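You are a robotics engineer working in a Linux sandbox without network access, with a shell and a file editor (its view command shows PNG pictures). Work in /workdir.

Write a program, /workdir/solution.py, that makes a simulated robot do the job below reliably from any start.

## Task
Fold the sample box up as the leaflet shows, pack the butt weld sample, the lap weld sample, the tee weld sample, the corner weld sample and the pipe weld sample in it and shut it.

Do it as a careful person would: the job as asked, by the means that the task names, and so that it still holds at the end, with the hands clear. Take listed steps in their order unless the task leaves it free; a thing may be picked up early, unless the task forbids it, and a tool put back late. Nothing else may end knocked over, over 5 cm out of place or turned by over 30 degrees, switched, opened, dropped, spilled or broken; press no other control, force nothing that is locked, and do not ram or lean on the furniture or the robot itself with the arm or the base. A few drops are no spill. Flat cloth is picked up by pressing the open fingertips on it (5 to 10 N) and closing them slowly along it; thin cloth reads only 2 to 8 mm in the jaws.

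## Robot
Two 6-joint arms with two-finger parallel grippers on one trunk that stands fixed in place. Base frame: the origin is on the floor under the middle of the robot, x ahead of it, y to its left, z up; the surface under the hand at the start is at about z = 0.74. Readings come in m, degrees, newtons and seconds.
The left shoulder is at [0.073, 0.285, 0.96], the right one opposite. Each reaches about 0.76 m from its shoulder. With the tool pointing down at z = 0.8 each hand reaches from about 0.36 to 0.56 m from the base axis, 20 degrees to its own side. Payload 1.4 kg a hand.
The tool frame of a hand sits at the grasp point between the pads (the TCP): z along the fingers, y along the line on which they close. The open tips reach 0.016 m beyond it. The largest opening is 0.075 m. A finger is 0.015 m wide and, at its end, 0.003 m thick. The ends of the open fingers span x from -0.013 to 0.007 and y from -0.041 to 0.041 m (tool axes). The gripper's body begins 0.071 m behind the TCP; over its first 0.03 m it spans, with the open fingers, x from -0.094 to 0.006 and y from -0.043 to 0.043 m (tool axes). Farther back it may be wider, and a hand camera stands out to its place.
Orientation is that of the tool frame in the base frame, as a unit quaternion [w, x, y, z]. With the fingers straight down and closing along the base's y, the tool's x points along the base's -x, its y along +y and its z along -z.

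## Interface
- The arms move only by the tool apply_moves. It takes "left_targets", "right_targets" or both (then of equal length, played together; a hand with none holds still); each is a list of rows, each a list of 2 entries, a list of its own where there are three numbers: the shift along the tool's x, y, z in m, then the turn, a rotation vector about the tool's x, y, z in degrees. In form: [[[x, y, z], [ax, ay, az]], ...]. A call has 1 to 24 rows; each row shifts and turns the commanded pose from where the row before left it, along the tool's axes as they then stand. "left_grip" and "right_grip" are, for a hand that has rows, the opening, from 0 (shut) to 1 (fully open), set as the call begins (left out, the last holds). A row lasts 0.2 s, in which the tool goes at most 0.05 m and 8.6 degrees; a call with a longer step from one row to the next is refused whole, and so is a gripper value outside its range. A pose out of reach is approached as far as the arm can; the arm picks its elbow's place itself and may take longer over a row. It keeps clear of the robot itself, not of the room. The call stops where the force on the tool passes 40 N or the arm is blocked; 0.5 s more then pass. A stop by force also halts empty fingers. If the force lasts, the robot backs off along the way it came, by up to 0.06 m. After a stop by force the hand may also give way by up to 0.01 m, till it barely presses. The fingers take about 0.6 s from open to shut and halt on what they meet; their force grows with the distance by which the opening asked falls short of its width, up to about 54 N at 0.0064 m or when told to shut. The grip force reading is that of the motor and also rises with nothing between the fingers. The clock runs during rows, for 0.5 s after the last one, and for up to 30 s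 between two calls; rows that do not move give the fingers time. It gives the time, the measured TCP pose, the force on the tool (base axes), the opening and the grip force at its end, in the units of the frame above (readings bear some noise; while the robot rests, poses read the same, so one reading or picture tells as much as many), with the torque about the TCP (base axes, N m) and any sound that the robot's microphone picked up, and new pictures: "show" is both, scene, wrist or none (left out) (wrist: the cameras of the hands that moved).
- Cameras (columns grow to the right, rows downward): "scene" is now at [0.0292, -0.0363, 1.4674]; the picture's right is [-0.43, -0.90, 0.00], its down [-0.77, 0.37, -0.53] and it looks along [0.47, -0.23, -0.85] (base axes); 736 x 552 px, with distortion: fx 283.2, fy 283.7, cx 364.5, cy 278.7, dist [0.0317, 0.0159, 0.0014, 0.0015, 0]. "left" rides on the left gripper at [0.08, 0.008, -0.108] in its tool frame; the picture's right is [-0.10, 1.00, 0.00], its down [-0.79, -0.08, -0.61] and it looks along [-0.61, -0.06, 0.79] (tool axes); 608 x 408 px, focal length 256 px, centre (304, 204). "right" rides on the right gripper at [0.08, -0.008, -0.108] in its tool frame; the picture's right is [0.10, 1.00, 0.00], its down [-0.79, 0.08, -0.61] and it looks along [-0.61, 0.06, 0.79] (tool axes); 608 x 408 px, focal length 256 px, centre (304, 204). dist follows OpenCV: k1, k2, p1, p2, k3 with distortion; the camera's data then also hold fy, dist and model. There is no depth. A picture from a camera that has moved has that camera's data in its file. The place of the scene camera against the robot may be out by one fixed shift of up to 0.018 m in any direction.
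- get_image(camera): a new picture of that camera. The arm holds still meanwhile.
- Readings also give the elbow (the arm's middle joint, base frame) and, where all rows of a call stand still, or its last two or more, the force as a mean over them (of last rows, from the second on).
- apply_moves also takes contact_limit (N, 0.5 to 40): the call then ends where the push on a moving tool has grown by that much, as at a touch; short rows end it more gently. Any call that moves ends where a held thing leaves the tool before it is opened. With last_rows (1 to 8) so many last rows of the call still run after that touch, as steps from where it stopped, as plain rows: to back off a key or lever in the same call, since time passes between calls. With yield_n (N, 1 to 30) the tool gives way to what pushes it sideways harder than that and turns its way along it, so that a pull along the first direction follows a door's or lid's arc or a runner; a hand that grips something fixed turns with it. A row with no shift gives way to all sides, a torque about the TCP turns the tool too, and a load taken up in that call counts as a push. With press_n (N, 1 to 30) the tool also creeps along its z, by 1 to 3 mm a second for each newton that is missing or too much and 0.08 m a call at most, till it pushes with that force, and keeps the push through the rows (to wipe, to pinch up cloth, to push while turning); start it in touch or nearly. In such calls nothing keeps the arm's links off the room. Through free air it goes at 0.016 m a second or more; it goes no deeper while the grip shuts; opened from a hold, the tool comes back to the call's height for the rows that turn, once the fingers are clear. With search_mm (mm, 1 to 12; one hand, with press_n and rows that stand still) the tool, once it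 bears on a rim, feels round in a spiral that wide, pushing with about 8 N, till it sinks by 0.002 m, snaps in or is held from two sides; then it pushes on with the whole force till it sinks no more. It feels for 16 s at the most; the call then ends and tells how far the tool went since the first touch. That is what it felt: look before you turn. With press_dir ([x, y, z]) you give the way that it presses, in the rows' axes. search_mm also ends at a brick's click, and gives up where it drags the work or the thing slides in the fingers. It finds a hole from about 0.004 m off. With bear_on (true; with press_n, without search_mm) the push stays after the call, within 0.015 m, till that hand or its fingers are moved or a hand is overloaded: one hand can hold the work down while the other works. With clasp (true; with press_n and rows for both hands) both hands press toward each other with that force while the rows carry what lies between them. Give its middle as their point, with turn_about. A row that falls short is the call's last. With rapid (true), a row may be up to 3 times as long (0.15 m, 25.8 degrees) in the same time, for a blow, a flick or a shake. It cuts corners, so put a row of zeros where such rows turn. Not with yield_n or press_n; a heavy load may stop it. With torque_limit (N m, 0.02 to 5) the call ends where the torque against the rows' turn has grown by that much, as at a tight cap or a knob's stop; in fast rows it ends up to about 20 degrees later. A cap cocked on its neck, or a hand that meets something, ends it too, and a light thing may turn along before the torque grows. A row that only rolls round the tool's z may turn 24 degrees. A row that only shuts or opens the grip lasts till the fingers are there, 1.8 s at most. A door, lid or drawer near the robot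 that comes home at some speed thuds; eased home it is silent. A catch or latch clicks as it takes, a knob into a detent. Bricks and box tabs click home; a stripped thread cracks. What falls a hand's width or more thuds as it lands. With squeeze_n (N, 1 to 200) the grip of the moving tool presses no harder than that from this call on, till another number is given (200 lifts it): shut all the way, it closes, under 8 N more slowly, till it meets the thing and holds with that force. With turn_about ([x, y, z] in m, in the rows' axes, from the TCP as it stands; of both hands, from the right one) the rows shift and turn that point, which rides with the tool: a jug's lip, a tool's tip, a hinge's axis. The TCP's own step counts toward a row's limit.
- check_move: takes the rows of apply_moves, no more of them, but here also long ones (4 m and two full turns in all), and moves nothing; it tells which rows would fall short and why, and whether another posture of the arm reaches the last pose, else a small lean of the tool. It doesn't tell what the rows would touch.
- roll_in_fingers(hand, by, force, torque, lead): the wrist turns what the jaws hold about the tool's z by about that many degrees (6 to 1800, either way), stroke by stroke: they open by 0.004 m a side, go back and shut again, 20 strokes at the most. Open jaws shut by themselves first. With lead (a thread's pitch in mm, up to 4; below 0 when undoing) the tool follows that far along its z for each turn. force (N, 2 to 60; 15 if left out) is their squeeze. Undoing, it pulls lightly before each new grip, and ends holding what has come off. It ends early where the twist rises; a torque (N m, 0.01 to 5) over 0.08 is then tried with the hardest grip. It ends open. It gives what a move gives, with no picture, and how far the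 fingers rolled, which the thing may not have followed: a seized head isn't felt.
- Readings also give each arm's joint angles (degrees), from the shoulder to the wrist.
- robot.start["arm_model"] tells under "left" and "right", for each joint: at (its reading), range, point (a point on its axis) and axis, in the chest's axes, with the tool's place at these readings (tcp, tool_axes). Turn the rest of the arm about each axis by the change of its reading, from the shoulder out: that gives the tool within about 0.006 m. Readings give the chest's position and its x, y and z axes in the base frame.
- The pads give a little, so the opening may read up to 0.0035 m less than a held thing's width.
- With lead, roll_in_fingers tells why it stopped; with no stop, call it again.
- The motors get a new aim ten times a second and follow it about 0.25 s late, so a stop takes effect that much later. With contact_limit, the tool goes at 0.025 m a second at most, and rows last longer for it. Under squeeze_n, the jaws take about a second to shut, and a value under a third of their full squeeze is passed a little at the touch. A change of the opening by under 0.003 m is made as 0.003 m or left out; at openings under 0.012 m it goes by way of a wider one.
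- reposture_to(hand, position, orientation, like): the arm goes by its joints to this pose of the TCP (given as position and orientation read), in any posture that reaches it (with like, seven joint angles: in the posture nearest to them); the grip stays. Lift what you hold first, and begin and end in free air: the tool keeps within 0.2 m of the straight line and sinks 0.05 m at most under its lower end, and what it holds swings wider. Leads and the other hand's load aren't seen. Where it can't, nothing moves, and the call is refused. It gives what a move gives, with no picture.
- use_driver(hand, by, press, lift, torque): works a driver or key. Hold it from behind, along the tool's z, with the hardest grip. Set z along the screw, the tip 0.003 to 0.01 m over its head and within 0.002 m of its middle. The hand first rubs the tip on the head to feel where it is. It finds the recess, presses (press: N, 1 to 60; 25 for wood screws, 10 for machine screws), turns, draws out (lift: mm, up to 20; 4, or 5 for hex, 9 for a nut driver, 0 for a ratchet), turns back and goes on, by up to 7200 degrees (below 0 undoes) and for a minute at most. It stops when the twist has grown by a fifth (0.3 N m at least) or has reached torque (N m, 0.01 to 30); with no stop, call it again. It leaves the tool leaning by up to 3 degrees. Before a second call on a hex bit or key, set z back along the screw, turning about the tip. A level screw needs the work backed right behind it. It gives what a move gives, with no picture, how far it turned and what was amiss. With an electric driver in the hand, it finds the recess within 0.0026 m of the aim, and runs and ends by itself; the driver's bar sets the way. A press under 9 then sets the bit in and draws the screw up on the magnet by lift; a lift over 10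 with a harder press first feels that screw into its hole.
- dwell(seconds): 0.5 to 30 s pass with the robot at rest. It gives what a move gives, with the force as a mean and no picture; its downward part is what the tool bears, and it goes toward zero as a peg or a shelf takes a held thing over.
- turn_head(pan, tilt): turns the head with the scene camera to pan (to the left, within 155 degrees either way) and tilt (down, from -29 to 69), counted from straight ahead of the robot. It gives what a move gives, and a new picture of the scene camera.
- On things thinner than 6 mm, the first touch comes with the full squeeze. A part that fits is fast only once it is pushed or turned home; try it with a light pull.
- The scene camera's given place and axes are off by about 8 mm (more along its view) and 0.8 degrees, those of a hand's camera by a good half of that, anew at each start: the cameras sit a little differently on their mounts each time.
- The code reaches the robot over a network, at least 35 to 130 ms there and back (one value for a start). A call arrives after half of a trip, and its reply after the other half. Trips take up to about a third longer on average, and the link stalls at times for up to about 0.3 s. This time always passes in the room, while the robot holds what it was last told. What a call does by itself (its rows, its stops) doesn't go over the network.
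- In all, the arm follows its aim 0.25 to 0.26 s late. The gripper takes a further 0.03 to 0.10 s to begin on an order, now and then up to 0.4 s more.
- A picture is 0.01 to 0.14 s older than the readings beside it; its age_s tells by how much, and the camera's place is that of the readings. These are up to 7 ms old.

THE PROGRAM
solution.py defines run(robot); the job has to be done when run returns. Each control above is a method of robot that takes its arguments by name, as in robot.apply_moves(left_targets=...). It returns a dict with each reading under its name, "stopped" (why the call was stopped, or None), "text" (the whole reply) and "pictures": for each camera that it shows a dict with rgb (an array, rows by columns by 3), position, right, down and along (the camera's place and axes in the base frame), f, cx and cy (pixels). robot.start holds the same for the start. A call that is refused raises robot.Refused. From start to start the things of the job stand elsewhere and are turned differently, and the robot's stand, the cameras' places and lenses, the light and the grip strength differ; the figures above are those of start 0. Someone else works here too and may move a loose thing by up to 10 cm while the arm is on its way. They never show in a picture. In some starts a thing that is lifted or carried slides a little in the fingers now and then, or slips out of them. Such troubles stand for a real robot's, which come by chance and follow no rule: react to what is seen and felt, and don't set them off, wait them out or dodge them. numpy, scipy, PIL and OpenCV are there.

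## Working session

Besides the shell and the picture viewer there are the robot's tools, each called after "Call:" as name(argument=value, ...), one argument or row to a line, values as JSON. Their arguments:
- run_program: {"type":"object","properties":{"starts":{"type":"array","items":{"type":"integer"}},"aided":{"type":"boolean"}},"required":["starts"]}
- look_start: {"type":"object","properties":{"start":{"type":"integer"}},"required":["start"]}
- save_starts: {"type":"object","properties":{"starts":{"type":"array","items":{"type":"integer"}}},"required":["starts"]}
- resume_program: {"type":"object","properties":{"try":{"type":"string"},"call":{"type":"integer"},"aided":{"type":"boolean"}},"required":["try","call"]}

Start 0 reads:
time_s: 0.0
left_position: [0.2727, -0.0123, 0.9542]
left_orientation: [0.005, 0.006, 1.0, -0.003]
left_wrist_force: [-0.1, -0.1, 0.2]
left_torque: [0.02, 0.03, 0.03]
left_width: 0.075
left_finger_force: 0.1
left_joint angles: [50.7, 29.4, 0.0, 73.3, 76.7, 90.2, 50.0]
left_elbow: [0.1549, 0.1841, 1.19]
right_position: [0.3238, -0.3606, 1.0171]
right_orientation: [0.002, -0.009, 1.0, -0.004]
right_wrist_force: [-1.2, 0.7, -0.3]
right_torque: [-0.02, 0.01, -0.01]
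right_width: 0.075
right_finger_force: 0.0
right_joint angles: [-10.7, 9.4, 0.0, 85.9, 84.4, 90.5, -11.7]
right_elbow: [0.122, -0.3119, 1.22]
chest position: [-0.0, -0.0, 0.96]
chest axes: [[1.0, 0.0, 0.0], [0.0, 1.0, 0.0], [0.0, 0.0, 1.0]]
head pan, tilt: [-25.7, 58.3]
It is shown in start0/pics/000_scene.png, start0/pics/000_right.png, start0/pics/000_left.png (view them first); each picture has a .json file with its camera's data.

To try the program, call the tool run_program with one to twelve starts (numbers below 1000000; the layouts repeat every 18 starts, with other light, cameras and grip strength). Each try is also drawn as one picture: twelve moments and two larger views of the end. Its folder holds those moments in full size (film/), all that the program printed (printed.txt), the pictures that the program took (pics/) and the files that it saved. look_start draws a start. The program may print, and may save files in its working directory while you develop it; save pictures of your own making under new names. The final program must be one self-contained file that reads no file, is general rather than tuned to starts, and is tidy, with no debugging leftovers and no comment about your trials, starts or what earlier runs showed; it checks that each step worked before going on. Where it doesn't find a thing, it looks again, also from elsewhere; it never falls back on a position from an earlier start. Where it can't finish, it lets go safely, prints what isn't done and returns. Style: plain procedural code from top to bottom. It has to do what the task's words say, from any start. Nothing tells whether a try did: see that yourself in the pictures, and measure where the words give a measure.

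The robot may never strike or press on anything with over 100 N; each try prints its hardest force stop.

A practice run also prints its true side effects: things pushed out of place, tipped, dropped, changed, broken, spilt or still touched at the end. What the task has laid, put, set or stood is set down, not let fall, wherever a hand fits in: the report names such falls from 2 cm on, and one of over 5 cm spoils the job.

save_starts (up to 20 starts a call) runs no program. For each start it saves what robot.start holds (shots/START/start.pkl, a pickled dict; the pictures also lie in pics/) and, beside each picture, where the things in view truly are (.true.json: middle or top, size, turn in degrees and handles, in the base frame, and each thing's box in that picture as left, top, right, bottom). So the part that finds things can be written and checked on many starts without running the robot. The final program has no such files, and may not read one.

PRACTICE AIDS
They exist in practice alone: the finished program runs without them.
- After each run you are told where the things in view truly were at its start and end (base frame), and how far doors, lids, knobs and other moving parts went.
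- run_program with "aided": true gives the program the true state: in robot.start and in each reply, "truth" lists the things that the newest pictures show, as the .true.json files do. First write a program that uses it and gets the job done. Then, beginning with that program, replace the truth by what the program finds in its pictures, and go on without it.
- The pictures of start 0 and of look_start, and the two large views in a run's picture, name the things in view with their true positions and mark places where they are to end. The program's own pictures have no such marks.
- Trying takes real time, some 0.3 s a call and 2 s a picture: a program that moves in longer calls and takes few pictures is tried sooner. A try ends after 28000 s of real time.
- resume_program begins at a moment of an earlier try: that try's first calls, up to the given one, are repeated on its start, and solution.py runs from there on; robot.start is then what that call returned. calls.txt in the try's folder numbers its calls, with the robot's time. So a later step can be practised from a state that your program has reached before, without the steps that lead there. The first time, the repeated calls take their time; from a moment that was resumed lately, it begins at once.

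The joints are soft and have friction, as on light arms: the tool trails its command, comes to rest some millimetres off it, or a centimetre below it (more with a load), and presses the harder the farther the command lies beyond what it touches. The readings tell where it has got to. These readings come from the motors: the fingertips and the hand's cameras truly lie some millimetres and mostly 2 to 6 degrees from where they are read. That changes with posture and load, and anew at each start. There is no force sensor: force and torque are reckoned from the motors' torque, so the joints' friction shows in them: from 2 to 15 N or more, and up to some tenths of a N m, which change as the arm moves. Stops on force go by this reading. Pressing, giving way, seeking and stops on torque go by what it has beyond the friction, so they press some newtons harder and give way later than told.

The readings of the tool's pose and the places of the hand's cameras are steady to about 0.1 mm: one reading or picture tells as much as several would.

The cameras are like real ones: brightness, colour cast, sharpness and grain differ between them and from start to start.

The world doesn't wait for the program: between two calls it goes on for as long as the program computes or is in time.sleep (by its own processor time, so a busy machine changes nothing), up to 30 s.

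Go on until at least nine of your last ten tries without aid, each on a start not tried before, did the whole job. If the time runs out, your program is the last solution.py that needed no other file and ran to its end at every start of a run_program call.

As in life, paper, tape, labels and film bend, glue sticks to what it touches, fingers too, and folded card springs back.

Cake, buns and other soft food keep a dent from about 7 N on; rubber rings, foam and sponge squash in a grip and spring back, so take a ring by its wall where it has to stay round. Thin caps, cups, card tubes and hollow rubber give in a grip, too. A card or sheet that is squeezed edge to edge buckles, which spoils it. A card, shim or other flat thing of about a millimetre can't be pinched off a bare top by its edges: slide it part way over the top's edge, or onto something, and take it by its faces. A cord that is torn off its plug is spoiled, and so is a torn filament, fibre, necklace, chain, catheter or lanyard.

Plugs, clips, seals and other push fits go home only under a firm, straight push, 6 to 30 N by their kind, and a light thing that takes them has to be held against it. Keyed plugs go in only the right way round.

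```bash
cd /workdir; ls -laR . | head -50; cat start0/pics/*.json; nproc; python3 --version; free -g
```

```text
.:
total 16
drwxr-xr-x  4 agent agent 4096 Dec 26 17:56 .
drwxr-xr-x 22 root  root  4096 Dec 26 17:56 ..
drwxr-xr-x  2 agent agent 4096 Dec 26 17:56 pics
drwxr-xr-x  3 agent agent 4096 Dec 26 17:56 start0

./pics:
total 8
drwxr-xr-x 2 agent agent 4096 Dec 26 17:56 .
drwxr-xr-x 4 agent agent 4096 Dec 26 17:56 ..

./start0:
total 12
drwxr-xr-x 3 agent agent 4096 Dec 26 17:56 .
drwxr-xr-x 4 agent agent 4096 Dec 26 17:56 ..
drwxr-xr-x 2 agent agent 4096 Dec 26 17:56 pics

./start0/pics:
total 1376
drwxr-xr-x 2 agent agent   4096 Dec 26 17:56 .
drwxr-xr-x 3 agent agent   4096 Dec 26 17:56 ..
-rw-r--r-- 1 agent agent    200 Jan  1  1970 000_left.json
-rw-r--r-- 1 agent agent 360964 Jan  1  1970 000_left.png
-rw-r--r-- 1 agent agent    196 Jan  1  1970 000_right.json
-rw-r--r-- 1 agent agent 392578 Jan  1  1970 000_right.png
-rw-r--r-- 1 agent agent    276 Jan  1  1970 000_scene.json
-rw-r--r-- 1 agent agent 630193 Jan  1  1970 000_scene.png
{"position": [0.1924, -0.0008, 1.0611], "right": [0.1085, 0.9941, -0.005], "down": [0.7799, -0.0819, 0.6204], "along": [0.6163, -0.0711, -0.7843], "f": 256.2, "cx": 304.0, "cy": 204.0, "age_s": 0.027}{"position": [0.2434, -0.3691, 1.1247], "right": [-0.1153, 0.9933, -0.01], "down": [0.7833, 0.0972, 0.614], "along": [0.6109, 0.063, -0.7892], "f": 256.2, "cx": 304.0, "cy": 204.0, "age_s": 0.037}{"position": [0.0292, -0.0363, 1.4674], "right": [-0.434, -0.9009, 0.0], "down": [-0.7663, 0.3692, -0.5258], "along": [0.4737, -0.2282, -0.8506], "f": 283.2, "cx": 364.5, "cy": 278.7, "fy": 283.7, "dist": [0.0317, 0.0159, 0.0014, 0.0015, 0], "model": "radial", "age_s": 0.034}2
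Python 3.13.15
               total        used        free      shared  buff/cache   available
Mem:               3           0           3           0           0           3
Swap:              0           0           0
```

View /workdir/start0/pics/000_scene.png

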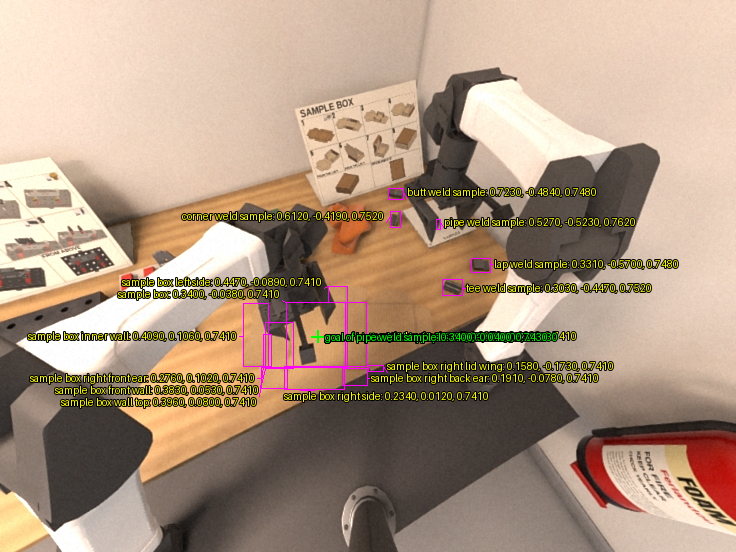

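View /workdir/start0/pics/000_right.png

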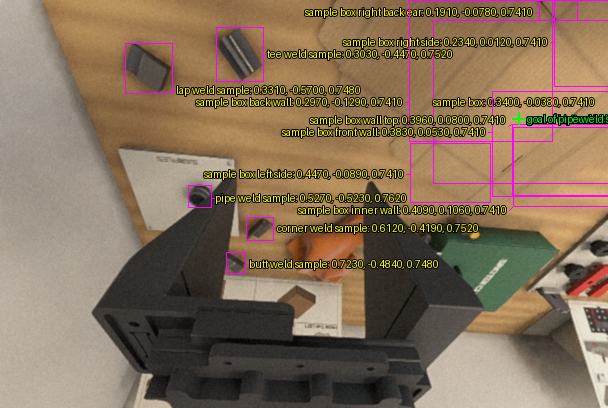

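View /workdir/start0/pics/000_left.png

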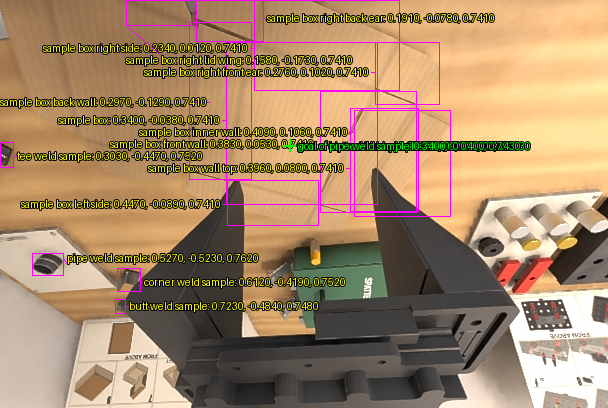

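Call:
save_starts(
  starts=[0,1,2,3,4,5,6,7,8,9,10,11,12,13,14,15,16,17],
)

```text
shots/0: start.pkl, pics/000_scene.true.json, pics/000_right.true.json, pics/000_left.true.json
shots/1: start.pkl, pics/000_scene.true.json, pics/000_right.true.json, pics/000_left.true.json
shots/2: start.pkl, pics/000_scene.true.json, pics/000_right.true.json, pics/000_left.true.json
shots/3: start.pkl, pics/000_scene.true.json, pics/000_right.true.json, pics/000_left.true.json
shots/4: start.pkl, pics/000_scene.true.json, pics/000_right.true.json, pics/000_left.true.json
shots/5: start.pkl, pics/000_scene.true.json, pics/000_right.true.json, pics/000_left.true.json
shots/6: start.pkl, pics/000_scene.true.json, pics/000_right.true.json, pics/000_left.true.json
shots/7: start.pkl, pics/000_scene.true.json, pics/000_right.true.json, pics/000_left.true.json
shots/8: start.pkl, pics/000_scene.true.json, pics/000_right.true.json, pics/000_left.true.json
shots/9: start.pkl, pics/000_scene.true.json, pics/000_right.true.json, pics/000_left.true.json
shots/10: start.pkl, pics/000_scene.true.json, pics/000_right.true.json, pics/000_left.true.json
shots/11: start.pkl, pics/000_scene.true.json, pics/000_right.true.json, pics/000_left.true.json
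shots/12: start.pkl, pics/000_scene.true.json, pics/000_right.true.json, pics/000_left.true.json
shots/13: start.pkl, pics/000_scene.true.json, pics/000_right.true.json, pics/000_left.true.json
shots/14: start.pkl, pics/000_scene.true.json, pics/000_right.true.json, pics/000_left.true.json
shots/15: start.pkl, pics/000_scene.true.json, pics/000_right.true.json, pics/000_left.true.json
shots/16: start.pkl, pics/000_scene.true.json, pics/000_right.true.json, pics/000_left.true.json
shots/17: start.pkl, pics/000_scene.true.json, pics/000_right.true.json, pics/000_left.true.json
```

```bash
cd /workdir; ls -la shots/0 shots/0/pics; cat shots/0/pics/000_scene.true.json; echo; python3 -c "
import pickle
d=pickle.load(open('shots/0/start.pkl','rb'))
for k,v in d.items():
    if k=='pictures':
        for c,p in v.items(): print(c,{a:(b if a!='rgb' else b.shape) for a,b in p.items()})
    else: print(k,':',v)
"
```

```text
shots/0:
total 2664
drwxr-xr-x  3 agent agent    4096 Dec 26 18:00 .
drwxr-xr-x 20 agent agent    4096 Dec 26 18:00 ..
drwxr-xr-x  2 agent agent    4096 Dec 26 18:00 pics
-rw-r--r--  1 agent agent 2712048 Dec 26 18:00 start.pkl

shots/0/pics:
total 1368
drwxr-xr-x 2 agent agent   4096 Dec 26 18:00 .
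drwxr-xr-x 3 agent agent   4096 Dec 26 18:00 ..
-rw-r--r-- 1 agent agent    200 Jan  1  1970 000_left.json
-rw-r--r-- 1 agent agent 339622 Jan  1  1970 000_left.png
-rw-r--r-- 1 agent agent   3212 Jan  1  1970 000_left.true.json
-rw-r--r-- 1 agent agent    196 Jan  1  1970 000_right.json
-rw-r--r-- 1 agent agent 389039 Jan  1  1970 000_right.png
-rw-r--r-- 1 agent agent   3187 Jan  1  1970 000_right.true.json
-rw-r--r-- 1 agent agent    276 Jan  1  1970 000_scene.json
-rw-r--r-- 1 agent agent 638734 Jan  1  1970 000_scene.png
-rw-r--r-- 1 agent agent   3259 Jan  1  1970 000_scene.true.json
{"time_s": 0.0, "things": [{"name": "sample box", "centre": [0.34, -0.038, 0.741], "size": [0.183, 0.148, 0.003], "yaw": 155.0, "tilt": 0, "foot_top_z": [0.74, 0.743], "box": [286, 302, 347, 367]}, {"name": "butt weld sample", "centre": [0.723, -0.484, 0.748], "size": [0.028, 0.05, 0.016], "yaw": -42.0, "tilt": 0, "foot_top_z": [0.74, 0.756], "box": [388, 188, 403, 199]}, {"name": "sample box inside", "top": [0.34, -0.04, 0.743], "size": [0.156, 0.111], "yaw": 155.0}, {"name": "lap weld sample", "centre": [0.331, -0.57, 0.748], "size": [0.036, 0.048, 0.016], "yaw": -30.0, "tilt": 0, "foot_top_z": [0.74, 0.756], "box": [471, 258, 490, 272]}, {"name": "tee weld sample", "centre": [0.303, -0.447, 0.752], "size": [0.05, 0.036, 0.024], "yaw": -143.0, "tilt": 0, "foot_top_z": [0.74, 0.764], "box": [442, 279, 462, 295]}, {"name": "corner weld sample", "centre": [0.612, -0.419, 0.752], "size": [0.05, 0.028, 0.024], "yaw": 144.0, "tilt": 0, "foot_top_z": [0.74, 0.764], "box": [390, 211, 400, 227]}, {"name": "pipe weld sample", "centre": [0.527, -0.523, 0.762], "size": [0.034, 0.034, 0.024], "yaw": -166.0, "tilt": 0, "foot_top_z": [0.75, 0.774], "box": [436, 219, 440, 229]}, {"name": "sample box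 right side", "centre": [0.234, 0.012, 0.741], "moves": "turns", "axis": [0.43, 0.9, 0.0], "pivot": [0.258, 0.001, 0.741], "now": -0.0, "shut_open": [90.0, 0.0], "box": [284, 366, 344, 389]}, {"name": "sample box right back ear", "centre": [0.191, -0.078, 0.741], "handles": [[0.185, -0.101, 0.741]], "moves": "turns", "axis": [-0.9, 0.43, 0.0], "pivot": [0.203, -0.052, 0.741], "now": 0.0, "shut_open": [90.0, 0.0], "box": [342, 368, 367, 385]}, {"name": "sample box back wall", "centre": [0.297, -0.129, 0.741], "moves": "turns", "axis": [-0.9, 0.43, 0.0], "pivot": [0.309, -0.105, 0.741], "now": -0.0, "shut_open": [90.0, 0.0], "box": [345, 302, 366, 366]}, {"name": "sample box right front ear", "centre": [0.276, 0.102, 0.741], "handles": [[0.29, 0.121, 0.741]], "moves": "turns", "axis": [0.9, -0.43, 0.0], "pivot": [0.263, 0.076, 0.741], "now": -0.0, "shut_open": [90.0, 0.0], "box": [261, 367, 287, 388]}, {"name": "sample box front wall", "centre": [0.383, 0.053, 0.741], "moves": "turns", "axis": [0.9, -0.43, 0.0], "pivot": [0.372, 0.029, 0.741], "now": -0.0, "shut_open": [90.0, 0.0], "box": [265, 322, 293, 368]}, {"name": "sample box wall top", "centre": [0.396, 0.08, 0.741], "moves": "turns", "axis": [0.9, -0.43, 0.0], "pivot": [0.395, 0.077, 0.741], "now": -0.0, "shut_open": [90.0, 0.0], "box": [263, 334, 271, 366]}, {"name": "sample box inner wall", "centre": [0.409, 0.106, 0.741], "handles": [[0.417, 0.123, 0.741]], "moves": "turns", "axis": [0.9, -0.43, 0.0], "pivot": [0.398, 0.083, 0.741], "now": -0.0, "shut_open": [90.0, 0.0], "box": [243, 303, 268, 366]}, {"name": "sample box left side", "centre": [0.447, -0.089, 0.741], "moves": "turns", "axis": [-0.43, -0.9, 0.0], "pivot": [0.423, -0.077, 0.741], "now": -0.0, "shut_open": [90.0, 0.0], "box": [328, 286, 347, 302]},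 {"name": "sample box right lid wing", "centre": [0.158, -0.173, 0.741], "handles": [[0.138, -0.177, 0.741]], "moves": "turns", "axis": [0.43, 0.9, 0.0], "pivot": [0.178, -0.179, 0.741], "now": 0.0, "shut_open": [90.0, 0.0], "box": [368, 365, 383, 371]}]}
stopped : None
text : time_s: 0.0
left_position: [0.2727, -0.0123, 0.9542]
left_orientation: [0.005, 0.006, 1.0, -0.003]
left_wrist_force: [-0.1, -0.1, 0.2]
left_torque: [0.02, 0.03, 0.03]
left_width: 0.075
left_finger_force: 0.1
left_joint angles: [50.7, 29.4, 0.0, 73.3, 76.7, 90.2, 50.0]
left_elbow: [0.1549, 0.1841, 1.19]
right_position: [0.3238, -0.3606, 1.0171]
right_orientation: [0.002, -0.009, 1.0, -0.004]
right_wrist_force: [-1.2, 0.7, -0.3]
right_torque: [-0.02, 0.01, -0.01]
right_width: 0.075
right_finger_force: 0.0
right_joint angles: [-10.7, 9.4, 0.0, 85.9, 84.4, 90.5, -11.7]
right_elbow: [0.122, -0.3119, 1.22]
chest position: [-0.0, -0.0, 0.96]
chest axes: [[1.0, 0.0, 0.0], [0.0, 1.0, 0.0], [0.0, 0.0, 1.0]]
head pan, tilt: [-25.7, 58.3]
time_s : 0.0
left_position : [0.2727, -0.0123, 0.9542]
left_orientation : [0.005, 0.006, 1.0, -0.003]
left_wrist_force : [-0.1, -0.1, 0.2]
left_torque : [0.02, 0.03, 0.03]
left_width : 0.075
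left_finger_force : 0.1
left_joint angles : [50.7, 29.4, 0.0, 73.3, 76.7, 90.2, 50.0]
left_elbow : [0.1549, 0.1841, 1.19]
right_position : [0.3238, -0.3606, 1.0171]
right_orientation : [0.002, -0.009, 1.0, -0.004]
right_wrist_force : [-1.2, 0.7, -0.3]
right_torque : [-0.02, 0.01, -0.01]
right_width : 0.075
right_finger_force : 0.0
right_joint angles : [-10.7, 9.4, 0.0, 85.9, 84.4, 90.5, -11.7]
right_elbow : [0.122, -0.3119, 1.22]
chest position : [-0.0, -0.0, 0.96]
chest axes : [[1.0, 0.0, 0.0], [0.0, 1.0, 0.0], [0.0, 0.0, 1.0]]
head pan, tilt : [-25.7, 58.3]
scene {'position': array([ 0.0292, -0.0363,  1.4674]), 'right': array([-0.434 , -0.9009,  0.    ]), 'down': array([-0.7663,  0.3692, -0.5258]), 'along': array([ 0.4737, -0.2282, -0.8506]), 'f': 283.2, 'cx': 364.5, 'cy': 278.7, 'fy': 283.7, 'dist': array([0.0317, 0.0159, 0.0014, 0.0015, 0.    ]), 'model': 'radial', 'age_s': 0.034, 'rgb': (552, 736, 3)}
right {'position': array([ 0.2434, -0.3691,  1.1247]), 'right': array([-0.1153,  0.9933, -0.01  ]), 'down': array([0.7833, 0.0972, 0.614 ]), 'along': array([ 0.6109,  0.063 , -0.7892]), 'f': 256.2, 'cx': 304.0, 'cy': 204.0, 'age_s': 0.037, 'rgb': (408, 608, 3)}
left {'position': array([ 1.9240e-01, -8.0000e-04,  1.0611e+00]), 'right': array([ 0.1085,  0.9941, -0.005 ]), 'down': array([ 0.7799, -0.0819,  0.6204]), 'along': array([ 0.6163, -0.0711, -0.7843]), 'f': 256.2, 'cx': 304.0, 'cy': 204.0, 'age_s': 0.027, 'rgb': (408, 608, 3)}
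arm_model : {'left': {'at': [50.71, 29.42, 0.0, 73.27, 76.69, 90.21, 50.05], 'range': [[-148.0, 173.0], [-88.0, 118.0], [0.0, 0.0], [2.0, 175.0], [-88.0, 88.0], [2.0, 178.0], [-118.0, 118.0]], 'point': [[0.06, 0.3, -0.0409], [0.0726, 0.2845, 0.0], [0.0726, 0.2845, 0.0], [0.1548, 0.1841, 0.23], [0.3145, -0.0111, 0.2347], [0.34, -0.0422, 0.1611], [0.3153, -0.0119, 0.1254]], 'axis': [[0.0, 0.0, -1.0], [0.774, 0.6332, 0.0], [0.0, 0.0, 0.0], [0.774, 0.6332, 0.0], [0.774, 0.6332, 0.0], [0.6332, -0.7739, 0.0108], [-0.0096, 0.006, 0.9999]], 'slides': [False, False, False, False, False, False, False], 'tcp': [0.2726, -0.0121, -0.006], 'tool_axes': [[-0.9999, 0.0115, -0.0097], [0.0116, 0.9999, -0.0059], [0.0096, -0.006, -0.9999]]}, 'right': {'at': [-10.74, 9.37, 0.0, 85.94, 84.42, 90.49, -11.73], 'range': [[-148.0, 173.0], [-88.0, 118.0], [0.0, 0.0], [2.0, 175.0], [-88.0, 88.0], [2.0, 178.0], [-118.0, 118.0]], 'point': [[0.06, -0.3, -0.0409], [0.0797, -0.3037, 0.0], [0.0797, -0.3037, 0.0], [0.1219, -0.3117, 0.2605], [0.367, -0.3582, 0.2976], [0.4061, -0.3657, 0.2237], [0.3674, -0.3586, 0.1883]], 'axis': [[0.0, 0.0, 1.0], [0.1863, 0.9825, 0.0], [0.0, 0.0, 0.0], [0.1863, 0.9825, 0.0], [0.1863, 0.9825, 0.0], [-0.9825, 0.1863, -0.0047], [0.003, -0.0093, -1.0]], 'slides': [False, False, False, False, False, False, False], 'tcp': [0.3239, -0.3606, 0.0571], 'tool_axes': [[-0.9998, -0.0173, -0.0029], [-0.0172, 0.9998, -0.0094], [0.003, -0.0093, -1.0]]}}
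```

```bash
cd /workdir; mkdir -p v; python3 -c "
import cv2
im=cv2.imread('shots/0/pics/000_scene.png')
cv2.imwrite('v/a.png',cv2.resize(im,None,fx=2,fy=2,interpolation=cv2.INTER_CUBIC))
cv2.imwrite('v/b.png',cv2.resize(im[70:210,285:435],None,fx=7,fy=7,interpolation=cv2.INTER_CUBIC))
im=cv2.imread('shots/0/pics/000_left.png')
cv2.imwrite('v/c.png',cv2.resize(im,None,fx=2,fy=2,interpolation=cv2.INTER_CUBIC))
"
```

```text
(no output)
```

View /workdir/v/a.png

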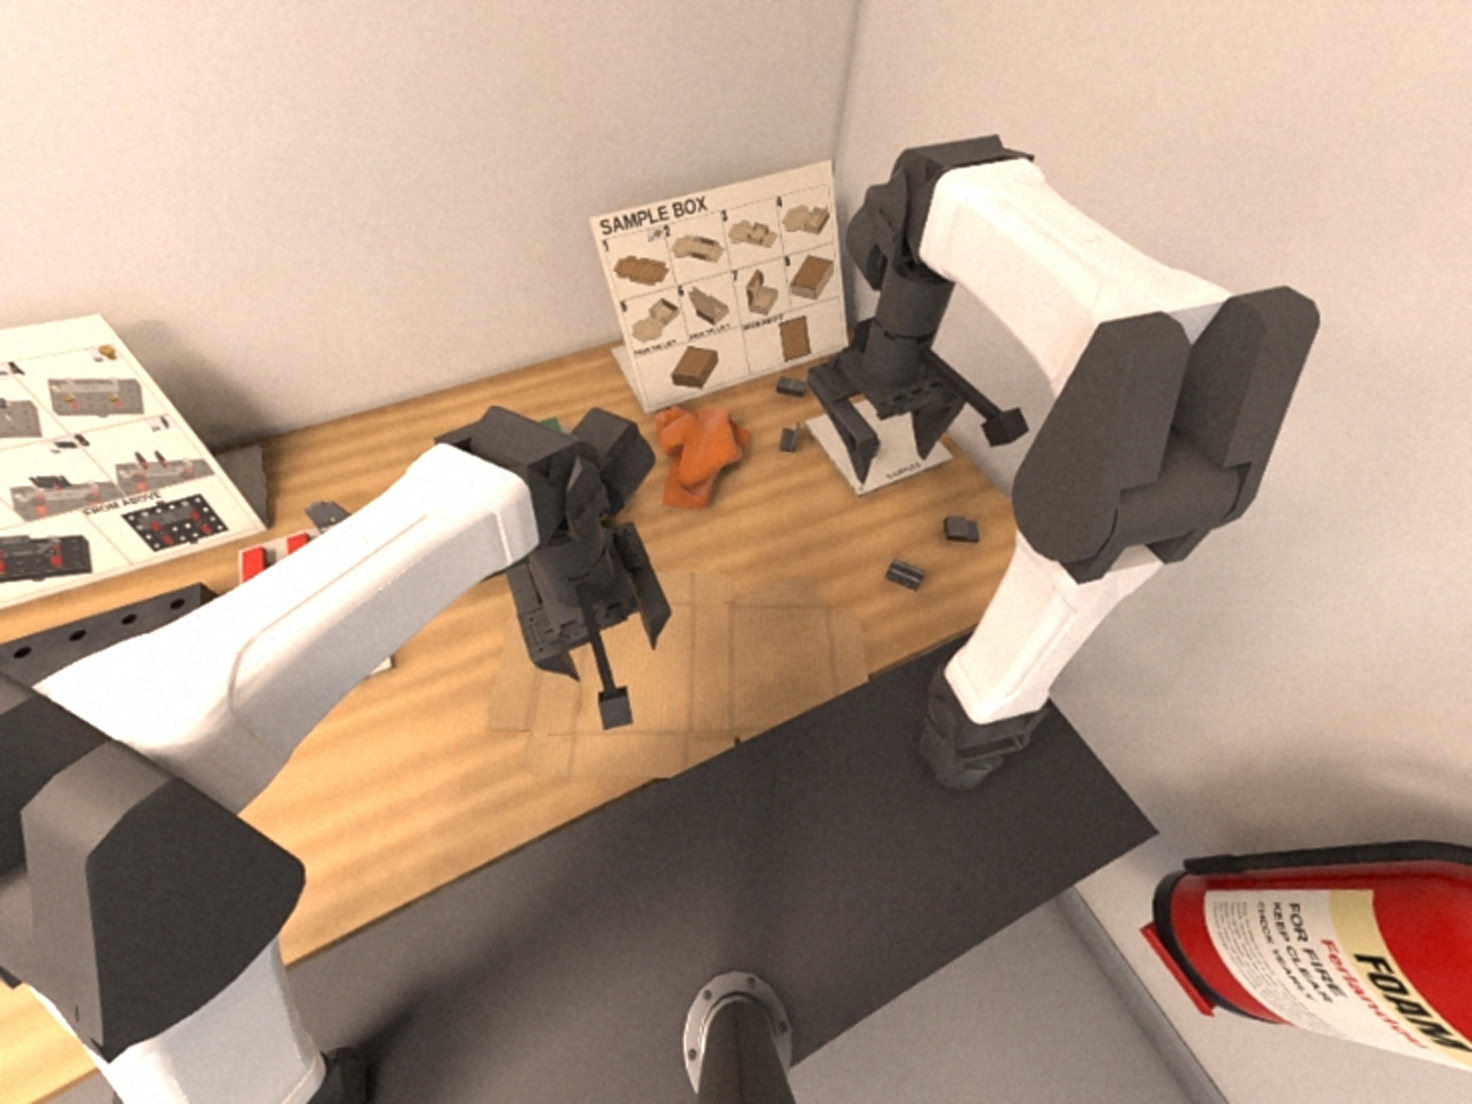

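View /workdir/v/b.png

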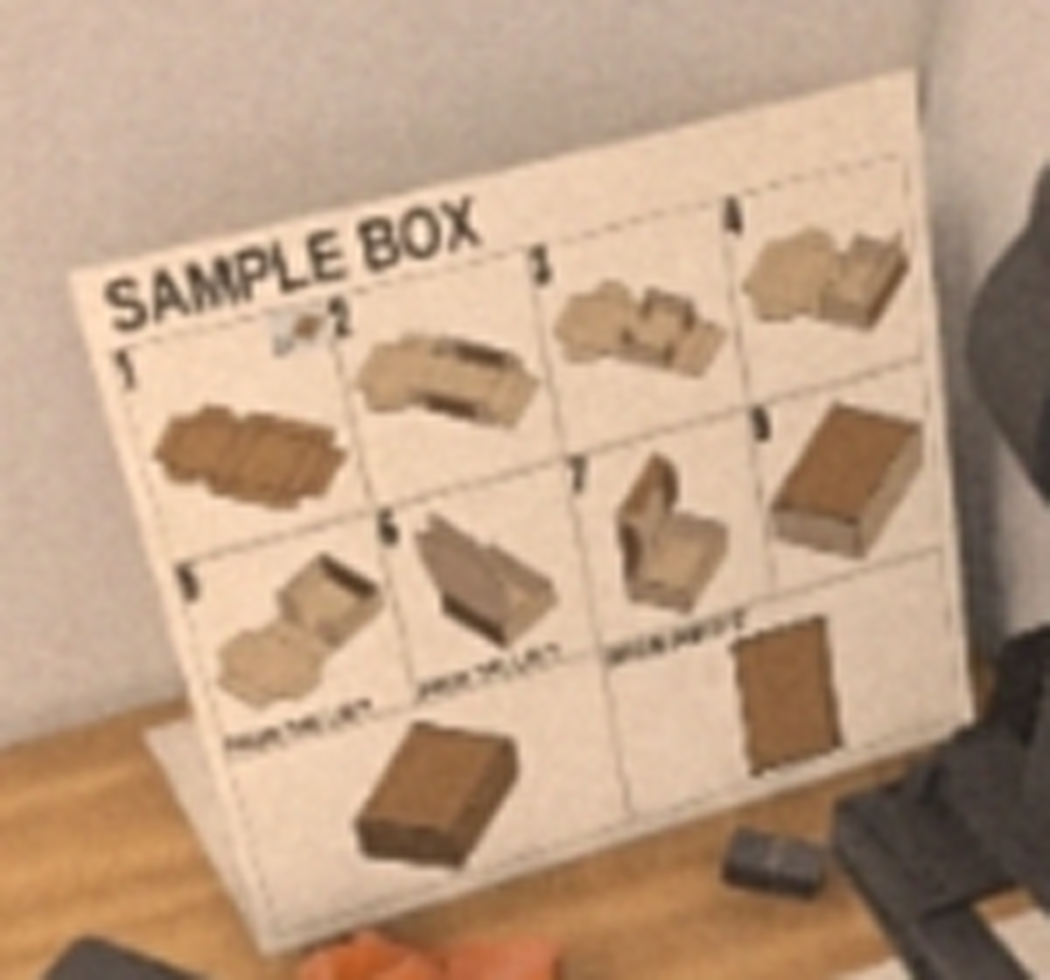

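View /workdir/v/c.png

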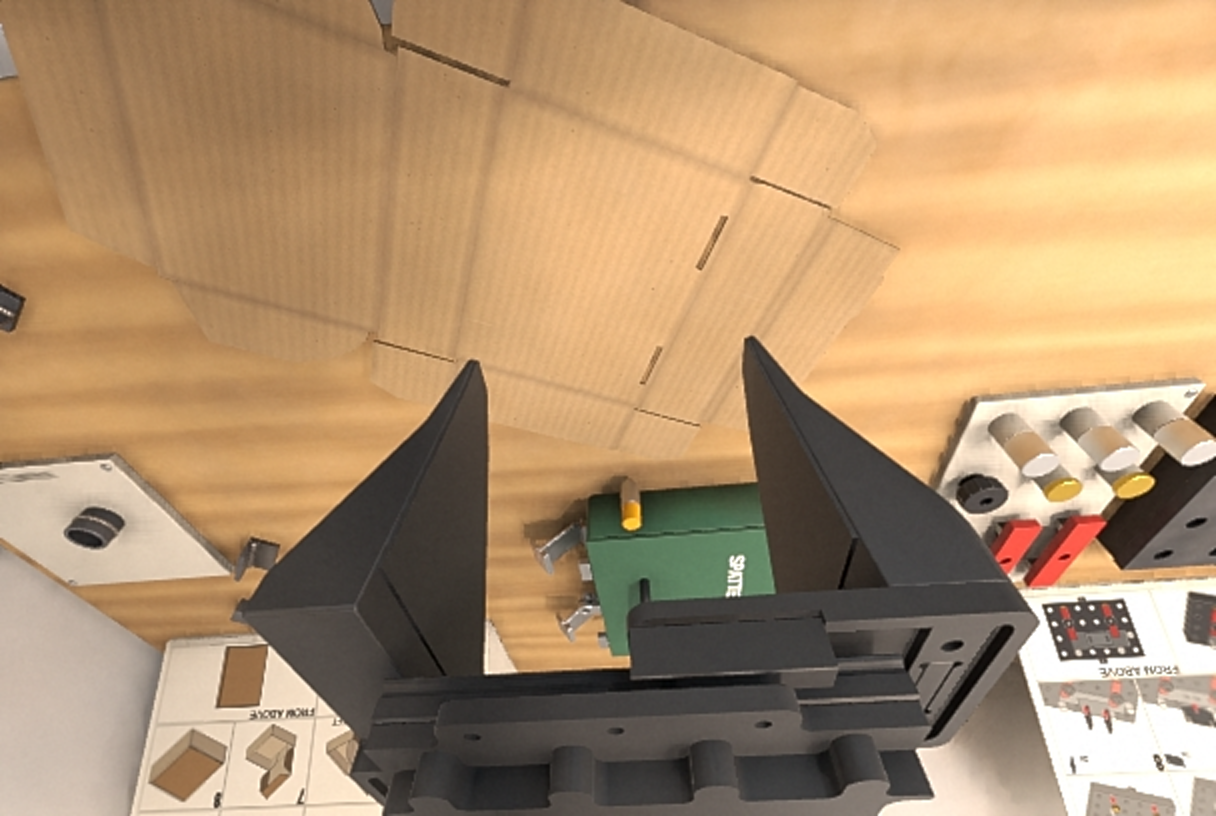

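```bash
cd /workdir; python3 -c "
import json,glob
for s in range(18):
    T={}
    for c in ['scene','left','right']:
        for t in json.load(open(f'shots/{s}/pics/000_{c}.true.json'))['things']:
            T.setdefault(t['name'],t)
    print('---',s)
    for n,t in T.items():
        if 'moves' in t: continue
        print('  ',n,t.get('centre',t.get('top')),t.get('size'),t.get('yaw'),t.get('foot_top_z'))
    print('   parts',[n[11:] for n in T if 'moves' in T[n]])
"
python3 -c "
import cv2,numpy as np
ims=[cv2.imread(f'/workdir/shots/{s}/pics/000_scene.png') for s in range(18)]
for k in range(3):
    a=ims[6*k:6*k+6]
    cv2.imwrite(f'/workdir/v/m{k}.png',np.vstack([np.hstack(a[0:2]),np.hstack(a[2:4]),np.hstack(a[4:6])]))
"
```

```text
--- 0
   sample box [0.34, -0.038, 0.741] [0.183, 0.148, 0.003] 155.0 [0.74, 0.743]
   butt weld sample [0.723, -0.484, 0.748] [0.028, 0.05, 0.016] -42.0 [0.74, 0.756]
   sample box inside [0.34, -0.04, 0.743] [0.156, 0.111] 155.0 None
   lap weld sample [0.331, -0.57, 0.748] [0.036, 0.048, 0.016] -30.0 [0.74, 0.756]
   tee weld sample [0.303, -0.447, 0.752] [0.05, 0.036, 0.024] -143.0 [0.74, 0.764]
   corner weld sample [0.612, -0.419, 0.752] [0.05, 0.028, 0.024] 144.0 [0.74, 0.764]
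   pipe weld sample [0.527, -0.523, 0.762] [0.034, 0.034, 0.024] -166.0 [0.75, 0.774]
   parts ['right side', 'right back ear', 'back wall', 'right front ear', 'front wall', 'wall top', 'inner wall', 'left side', 'right lid wing']
--- 1
   sample box [0.29, 0.193, 0.741] [0.183, 0.148, 0.003] 170.0 [0.74, 0.743]
   butt weld sample [0.601, -0.318, 0.754] [0.028, 0.05, 0.016] -21.0 [0.74, 0.767]
   sample box inside [0.29, 0.191, 0.743] [0.156, 0.111] 170.0 None
   lap weld sample [0.341, -0.248, 0.748] [0.036, 0.048, 0.016] 13.0 [0.74, 0.756]
   tee weld sample [0.567, -0.23, 0.762] [0.05, 0.036, 0.024] 55.0 [0.75, 0.774]
   corner weld sample [0.27, -0.306, 0.752] [0.05, 0.028, 0.024] 3.0 [0.74, 0.764]
   pipe weld sample [0.478, -0.154, 0.752] [0.034, 0.034, 0.024] 86.0 [0.74, 0.764]
   locking pin [0.488, 0.225, 0.769] [0.015, 0.015, 0.05] 0.0 [0.744, 0.794]
   parts ['lid', 'back wall', 'left lid wing', 'left back ear', 'lid flap', 'left side', 'right side', 'front wall']
--- 2
   sample box [0.318, 0.052, 0.741] [0.183, 0.148, 0.003] 169.0 [0.74, 0.743]
   butt weld sample [0.434, -0.423, 0.754] [0.028, 0.05, 0.016] 55.0 [0.74, 0.767]
   sample box inside [0.318, 0.05, 0.743] [0.156, 0.111] 169.0 None
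   lap weld sample [0.659, -0.429, 0.753] [0.036, 0.048, 0.016] 142.0 [0.74, 0.767]
   tee weld sample [0.752, -0.475, 0.752] [0.05, 0.036, 0.024] 72.0 [0.74, 0.764]
   corner weld sample [0.44, -0.549, 0.759] [0.05, 0.028, 0.024] -133.0 [0.74, 0.778]
   pipe weld sample [0.389, -0.354, 0.752] [0.034, 0.034, 0.024] -157.0 [0.74, 0.764]
   parts ['back wall', 'right back ear', 'lid', 'right side', 'right lid wing', 'left back ear', 'left side', 'left lid wing', 'lid flap']
--- 3
   sample box [0.342, 0.131, 0.742] [0.183, 0.148, 0.003] 178.0 [0.74, 0.743]
   butt weld sample [0.518, -0.151, 0.748] [0.028, 0.05, 0.016] 117.0 [0.74, 0.756]
   sample box inside [0.342, 0.129, 0.743] [0.156, 0.111] 178.0 None
   lap weld sample [0.397, -0.377, 0.756] [0.036, 0.048, 0.016] 46.0 [0.74, 0.772]
   tee weld sample [0.637, -0.296, 0.752] [0.05, 0.036, 0.024] 101.0 [0.74, 0.764]
   corner weld sample [0.599, -0.375, 0.759] [0.05, 0.028, 0.024] -27.0 [0.74, 0.778]
   pipe weld sample [0.439, -0.118, 0.755] [0.034, 0.034, 0.024] -7.0 [0.743, 0.767]
   parts ['lid flap', 'right back ear', 'back wall', 'lid', 'right side', 'right lid wing', 'left lid wing', 'left back ear', 'right front ear']
--- 4
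   sample box [0.278, 0.084, 0.741] [0.183, 0.148, 0.003] 165.0 [0.74, 0.743]
   butt weld sample [0.446, -0.242, 0.748] [0.028, 0.05, 0.016] -166.0 [0.74, 0.756]
   sample box inside [0.277, 0.083, 0.743] [0.156, 0.111] 165.0 None
   lap weld sample [0.616, -0.313, 0.748] [0.036, 0.048, 0.016] 130.0 [0.74, 0.756]
   tee weld sample [0.289, -0.426, 0.752] [0.05, 0.036, 0.024] 11.0 [0.74, 0.764]
   corner weld sample [0.341, -0.352, 0.752] [0.05, 0.028, 0.024] 139.0 [0.74, 0.764]
   pipe weld sample [0.6, -0.49, 0.757] [0.034, 0.034, 0.024] -57.0 [0.738, 0.777]
   parts ['back wall', 'left back ear', 'lid', 'left side', 'right back ear', 'left lid wing', 'right side', 'front wall', 'lid flap']
--- 5
   sample box [0.352, 0.164, 0.741] [0.183, 0.148, 0.003] 179.0 [0.74, 0.743]
   butt weld sample [0.638, -0.233, 0.748] [0.028, 0.05, 0.016] 99.0 [0.74, 0.756]
   sample box inside [0.352, 0.162, 0.743] [0.156, 0.111] 179.0 None
   lap weld sample [0.554, -0.157, 0.748] [0.036, 0.048, 0.016] -141.0 [0.74, 0.756]
   tee weld sample [0.33, -0.225, 0.752] [0.05, 0.036, 0.024] 53.0 [0.74, 0.764]
   corner weld sample [0.39, -0.376, 0.759] [0.05, 0.028, 0.024] -164.0 [0.74, 0.777]
   pipe weld sample [0.68, -0.306, 0.752] [0.034, 0.034, 0.024] 179.0 [0.74, 0.764]
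   parts ['right back ear', 'right lid wing', 'back wall', 'lid', 'right side', 'lid flap', 'left back ear', 'left lid wing', 'right front ear']
--- 6
   sample box [0.333, 0.149, 0.741] [0.183, 0.148, 0.003] 160.0 [0.74, 0.743]
   butt weld sample [0.408, -0.192, 0.754] [0.028, 0.05, 0.016] 49.0 [0.74, 0.767]
   sample box inside [0.332, 0.148, 0.743] [0.156, 0.111] 160.0 None
   lap weld sample [0.408, -0.362, 0.758] [0.036, 0.048, 0.016] -121.0 [0.75, 0.766]
   tee weld sample [0.516, -0.228, 0.762] [0.05, 0.036, 0.024] 60.0 [0.75, 0.774]
   corner weld sample [0.63, -0.178, 0.752] [0.05, 0.028, 0.024] 131.0 [0.74, 0.764]
   pipe weld sample [0.658, -0.327, 0.752] [0.034, 0.034, 0.024] -47.0 [0.74, 0.764]
   parts ['back wall', 'lid', 'right back ear', 'right lid wing', 'left back ear', 'left lid wing', 'lid flap', 'right side', 'left side']
--- 7
   sample box [0.303, 0.183, 0.741] [0.183, 0.148, 0.003] -168.0 [0.74, 0.743]
   butt weld sample [0.345, -0.37, 0.748] [0.028, 0.05, 0.016] -83.0 [0.74, 0.756]
   sample box inside [0.303, 0.182, 0.743] [0.156, 0.111] -168.0 None
   lap weld sample [0.507, -0.355, 0.758] [0.036, 0.048, 0.016] 0.0 [0.75, 0.766]
   tee weld sample [0.548, -0.153, 0.752] [0.05, 0.036, 0.024] -82.0 [0.74, 0.764]
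   corner weld sample [0.468, -0.18, 0.752] [0.05, 0.028, 0.024] -24.0 [0.74, 0.764]
   pipe weld sample [0.685, -0.207, 0.752] [0.034, 0.034, 0.024] -168.0 [0.74, 0.764]
   parts ['right back ear', 'back wall', 'right lid wing', 'lid', 'right side', 'lid flap', 'left back ear', 'left lid wing', 'left side']
--- 8
   sample box [0.301, 0.113, 0.741] [0.183, 0.148, 0.003] -152.0 [0.74, 0.743]
   butt weld sample [0.45, -0.379, 0.758] [0.028, 0.05, 0.016] -58.0 [0.75, 0.766]
   sample box inside [0.302, 0.111, 0.743] [0.156, 0.111] -152.0 None
   lap weld sample [0.655, -0.415, 0.748] [0.036, 0.048, 0.016] -59.0 [0.74, 0.756]
   tee weld sample [0.448, -0.254, 0.752] [0.05, 0.036, 0.024] 132.0 [0.74, 0.764]
   corner weld sample [0.642, -0.244, 0.752] [0.05, 0.028, 0.024] 157.0 [0.74, 0.764]
   pipe weld sample [0.539, -0.442, 0.762] [0.034, 0.034, 0.024] -16.0 [0.75, 0.774]
   parts ['back wall', 'right back ear', 'right side', 'lid', 'right lid wing', 'front wall', 'lid flap', 'left back ear', 'left side']
--- 9
   sample box [0.332, 0.153, 0.741] [0.183, 0.148, 0.003] 178.0 [0.74, 0.743]
   butt weld sample [0.486, -0.196, 0.754] [0.028, 0.05, 0.016] 4.0 [0.74, 0.768]
   sample box inside [0.331, 0.151, 0.743] [0.156, 0.111] 178.0 None
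   lap weld sample [0.457, -0.309, 0.758] [0.036, 0.048, 0.016] 74.0 [0.75, 0.766]
   tee weld sample [0.312, -0.214, 0.752] [0.05, 0.036, 0.024] -38.0 [0.74, 0.764]
   corner weld sample [0.583, -0.265, 0.762] [0.05, 0.028, 0.024] -3.0 [0.75, 0.774]
   pipe weld sample [0.293, -0.288, 0.752] [0.034, 0.034, 0.024] 67.0 [0.74, 0.764]
   parts ['lid flap', 'right back ear', 'back wall', 'right lid wing', 'right side', 'lid', 'left back ear', 'left lid wing', 'right front ear']
--- 10
   sample box [0.32, -0.027, 0.741] [0.183, 0.148, 0.003] 173.0 [0.74, 0.743]
   butt weld sample [0.618, -0.307, 0.748] [0.028, 0.05, 0.016] -95.0 [0.74, 0.756]
   sample box inside [0.32, -0.029, 0.743] [0.156, 0.111] 173.0 None
   lap weld sample [0.495, -0.292, 0.748] [0.036, 0.048, 0.016] 45.0 [0.74, 0.756]
   tee weld sample [0.462, -0.428, 0.762] [0.05, 0.036, 0.024] 9.0 [0.75, 0.774]
   corner weld sample [0.564, -0.423, 0.762] [0.05, 0.028, 0.024] 59.0 [0.75, 0.774]
   pipe weld sample [0.44, -0.493, 0.757] [0.034, 0.034, 0.024] 63.0 [0.738, 0.777]
   parts ['right side', 'lid flap', 'back wall', 'right back ear', 'front wall', 'right front ear', 'wall top', 'lid', 'left side']
--- 11
   sample box [0.315, 0.141, 0.741] [0.183, 0.148, 0.003] 173.0 [0.74, 0.743]
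   butt weld sample [0.413, -0.181, 0.748] [0.028, 0.05, 0.016] -80.0 [0.74, 0.756]
   sample box inside [0.314, 0.139, 0.743] [0.156, 0.111] 173.0 None
   lap weld sample [0.283, -0.184, 0.75] [0.036, 0.048, 0.016] -91.0 [0.74, 0.759]
   tee weld sample [0.33, -0.298, 0.752] [0.05, 0.036, 0.024] -5.0 [0.74, 0.764]
   corner weld sample [0.647, -0.231, 0.752] [0.05, 0.028, 0.024] 99.0 [0.74, 0.764]
   pipe weld sample [0.66, -0.317, 0.752] [0.034, 0.034, 0.024] 169.0 [0.74, 0.764]
   parts ['back wall', 'right back ear', 'right side', 'lid', 'right lid wing', 'lid flap', 'left back ear', 'left side', 'left lid wing']
--- 12
   sample box [0.331, 0.124, 0.741] [0.183, 0.148, 0.003] 179.0 [0.74, 0.743]
   butt weld sample [0.455, -0.154, 0.748] [0.028, 0.05, 0.016] 76.0 [0.74, 0.756]
   sample box inside [0.331, 0.122, 0.743] [0.156, 0.111] 179.0 None
   lap weld sample [0.621, -0.252, 0.748] [0.036, 0.048, 0.016] 47.0 [0.74, 0.756]
   tee weld sample [0.526, -0.311, 0.762] [0.05, 0.036, 0.024] -101.0 [0.75, 0.774]
   corner weld sample [0.342, -0.204, 0.754] [0.05, 0.028, 0.024] -65.0 [0.74, 0.768]
   pipe weld sample [0.495, -0.408, 0.758] [0.034, 0.034, 0.024] 102.0 [0.739, 0.778]
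   parts ['back wall', 'right back ear', 'right side', 'left back ear', 'lid', 'left side', 'front wall', 'right lid wing', 'lid flap']
--- 13
   sample box [0.356, 0.071, 0.742] [0.183, 0.148, 0.003] -170.0 [0.74, 0.743]
   butt weld sample [0.47, -0.175, 0.751] [0.028, 0.05, 0.016] 29.0 [0.743, 0.759]
   sample box inside [0.356, 0.07, 0.743] [0.156, 0.111] -170.0 None
   lap weld sample [0.323, -0.249, 0.75] [0.036, 0.048, 0.016] -47.0 [0.74, 0.76]
   tee weld sample [0.386, -0.347, 0.758] [0.05, 0.036, 0.024] 1.0 [0.74, 0.775]
   corner weld sample [0.508, -0.43, 0.762] [0.05, 0.028, 0.024] 93.0 [0.75, 0.774]
   pipe weld sample [0.613, -0.311, 0.752] [0.034, 0.034, 0.024] 141.0 [0.74, 0.764]
   parts ['lid flap', 'right side', 'right back ear', 'back wall', 'right front ear', 'right lid wing', 'lid', 'front wall', 'wall top']
--- 14
   sample box [0.357, 0.145, 0.742] [0.183, 0.148, 0.003] -165.0 [0.74, 0.745]
   butt weld sample [0.286, -0.29, 0.748] [0.028, 0.05, 0.016] 49.0 [0.74, 0.756]
   sample box inside [0.358, 0.143, 0.744] [0.156, 0.111] -165.0 None
   lap weld sample [0.286, -0.194, 0.748] [0.036, 0.048, 0.016] -138.0 [0.74, 0.756]
   tee weld sample [0.674, -0.291, 0.752] [0.05, 0.036, 0.024] 92.0 [0.74, 0.764]
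   corner weld sample [0.356, -0.192, 0.754] [0.05, 0.028, 0.024] -119.0 [0.74, 0.767]
   pipe weld sample [0.534, -0.294, 0.762] [0.034, 0.034, 0.024] -123.0 [0.75, 0.774]
   parts ['lid flap', 'right back ear', 'right side', 'right lid wing', 'back wall', 'lid', 'right front ear', 'front wall', 'wall top']
--- 15
   sample box [0.307, 0.11, 0.741] [0.183, 0.148, 0.003] -176.0 [0.74, 0.743]
   butt weld sample [0.314, -0.397, 0.748] [0.028, 0.05, 0.016] -82.0 [0.74, 0.756]
   sample box inside [0.307, 0.108, 0.743] [0.156, 0.111] -176.0 None
   lap weld sample [0.495, -0.371, 0.758] [0.036, 0.048, 0.016] 118.0 [0.75, 0.766]
   tee weld sample [0.6, -0.189, 0.752] [0.05, 0.036, 0.024] 176.0 [0.74, 0.764]
   corner weld sample [0.478, -0.177, 0.752] [0.05, 0.028, 0.024] 84.0 [0.74, 0.764]
   pipe weld sample [0.363, -0.231, 0.752] [0.034, 0.034, 0.024] 157.0 [0.74, 0.764]
   parts ['back wall', 'right back ear', 'right side', 'lid', 'lid flap', 'right lid wing', 'left back ear', 'left side', 'left lid wing']
--- 16
   sample box [0.29, 0.104, 0.742] [0.183, 0.148, 0.003] -178.0 [0.74, 0.743]
   butt weld sample [0.501, -0.141, 0.748] [0.028, 0.05, 0.016] 129.0 [0.74, 0.756]
   sample box inside [0.29, 0.102, 0.743] [0.156, 0.111] -178.0 None
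   lap weld sample [0.273, -0.221, 0.75] [0.036, 0.048, 0.016] 156.0 [0.74, 0.76]
   tee weld sample [0.563, -0.362, 0.762] [0.05, 0.036, 0.024] -113.0 [0.75, 0.774]
   corner weld sample [0.386, -0.313, 0.758] [0.05, 0.028, 0.024] -40.0 [0.74, 0.777]
   pipe weld sample [0.348, -0.184, 0.755] [0.034, 0.034, 0.024] 122.0 [0.743, 0.767]
   parts ['back wall', 'right back ear', 'right side', 'lid flap', 'lid', 'left back ear', 'left side', 'right lid wing', 'front wall']
--- 17
   sample box [0.338, 0.202, 0.741] [0.183, 0.148, 0.003] 167.0 [0.74, 0.743]
   butt weld sample [0.454, -0.405, 0.756] [0.028, 0.05, 0.016] 49.0 [0.74, 0.772]
   sample box inside [0.338, 0.201, 0.743] [0.156, 0.111] 167.0 None
   lap weld sample [0.462, -0.203, 0.756] [0.036, 0.048, 0.016] -128.0 [0.74, 0.771]
   tee weld sample [0.732, -0.305, 0.752] [0.05, 0.036, 0.024] -158.0 [0.74, 0.764]
   corner weld sample [0.332, -0.208, 0.752] [0.05, 0.028, 0.024] 18.0 [0.74, 0.764]
   pipe weld sample [0.633, -0.204, 0.752] [0.034, 0.034, 0.024] 93.0 [0.74, 0.764]
   parts ['lid', 'back wall', 'right lid wing', 'right back ear', 'lid flap', 'left lid wing', 'left back ear', 'right side', 'left side']
```

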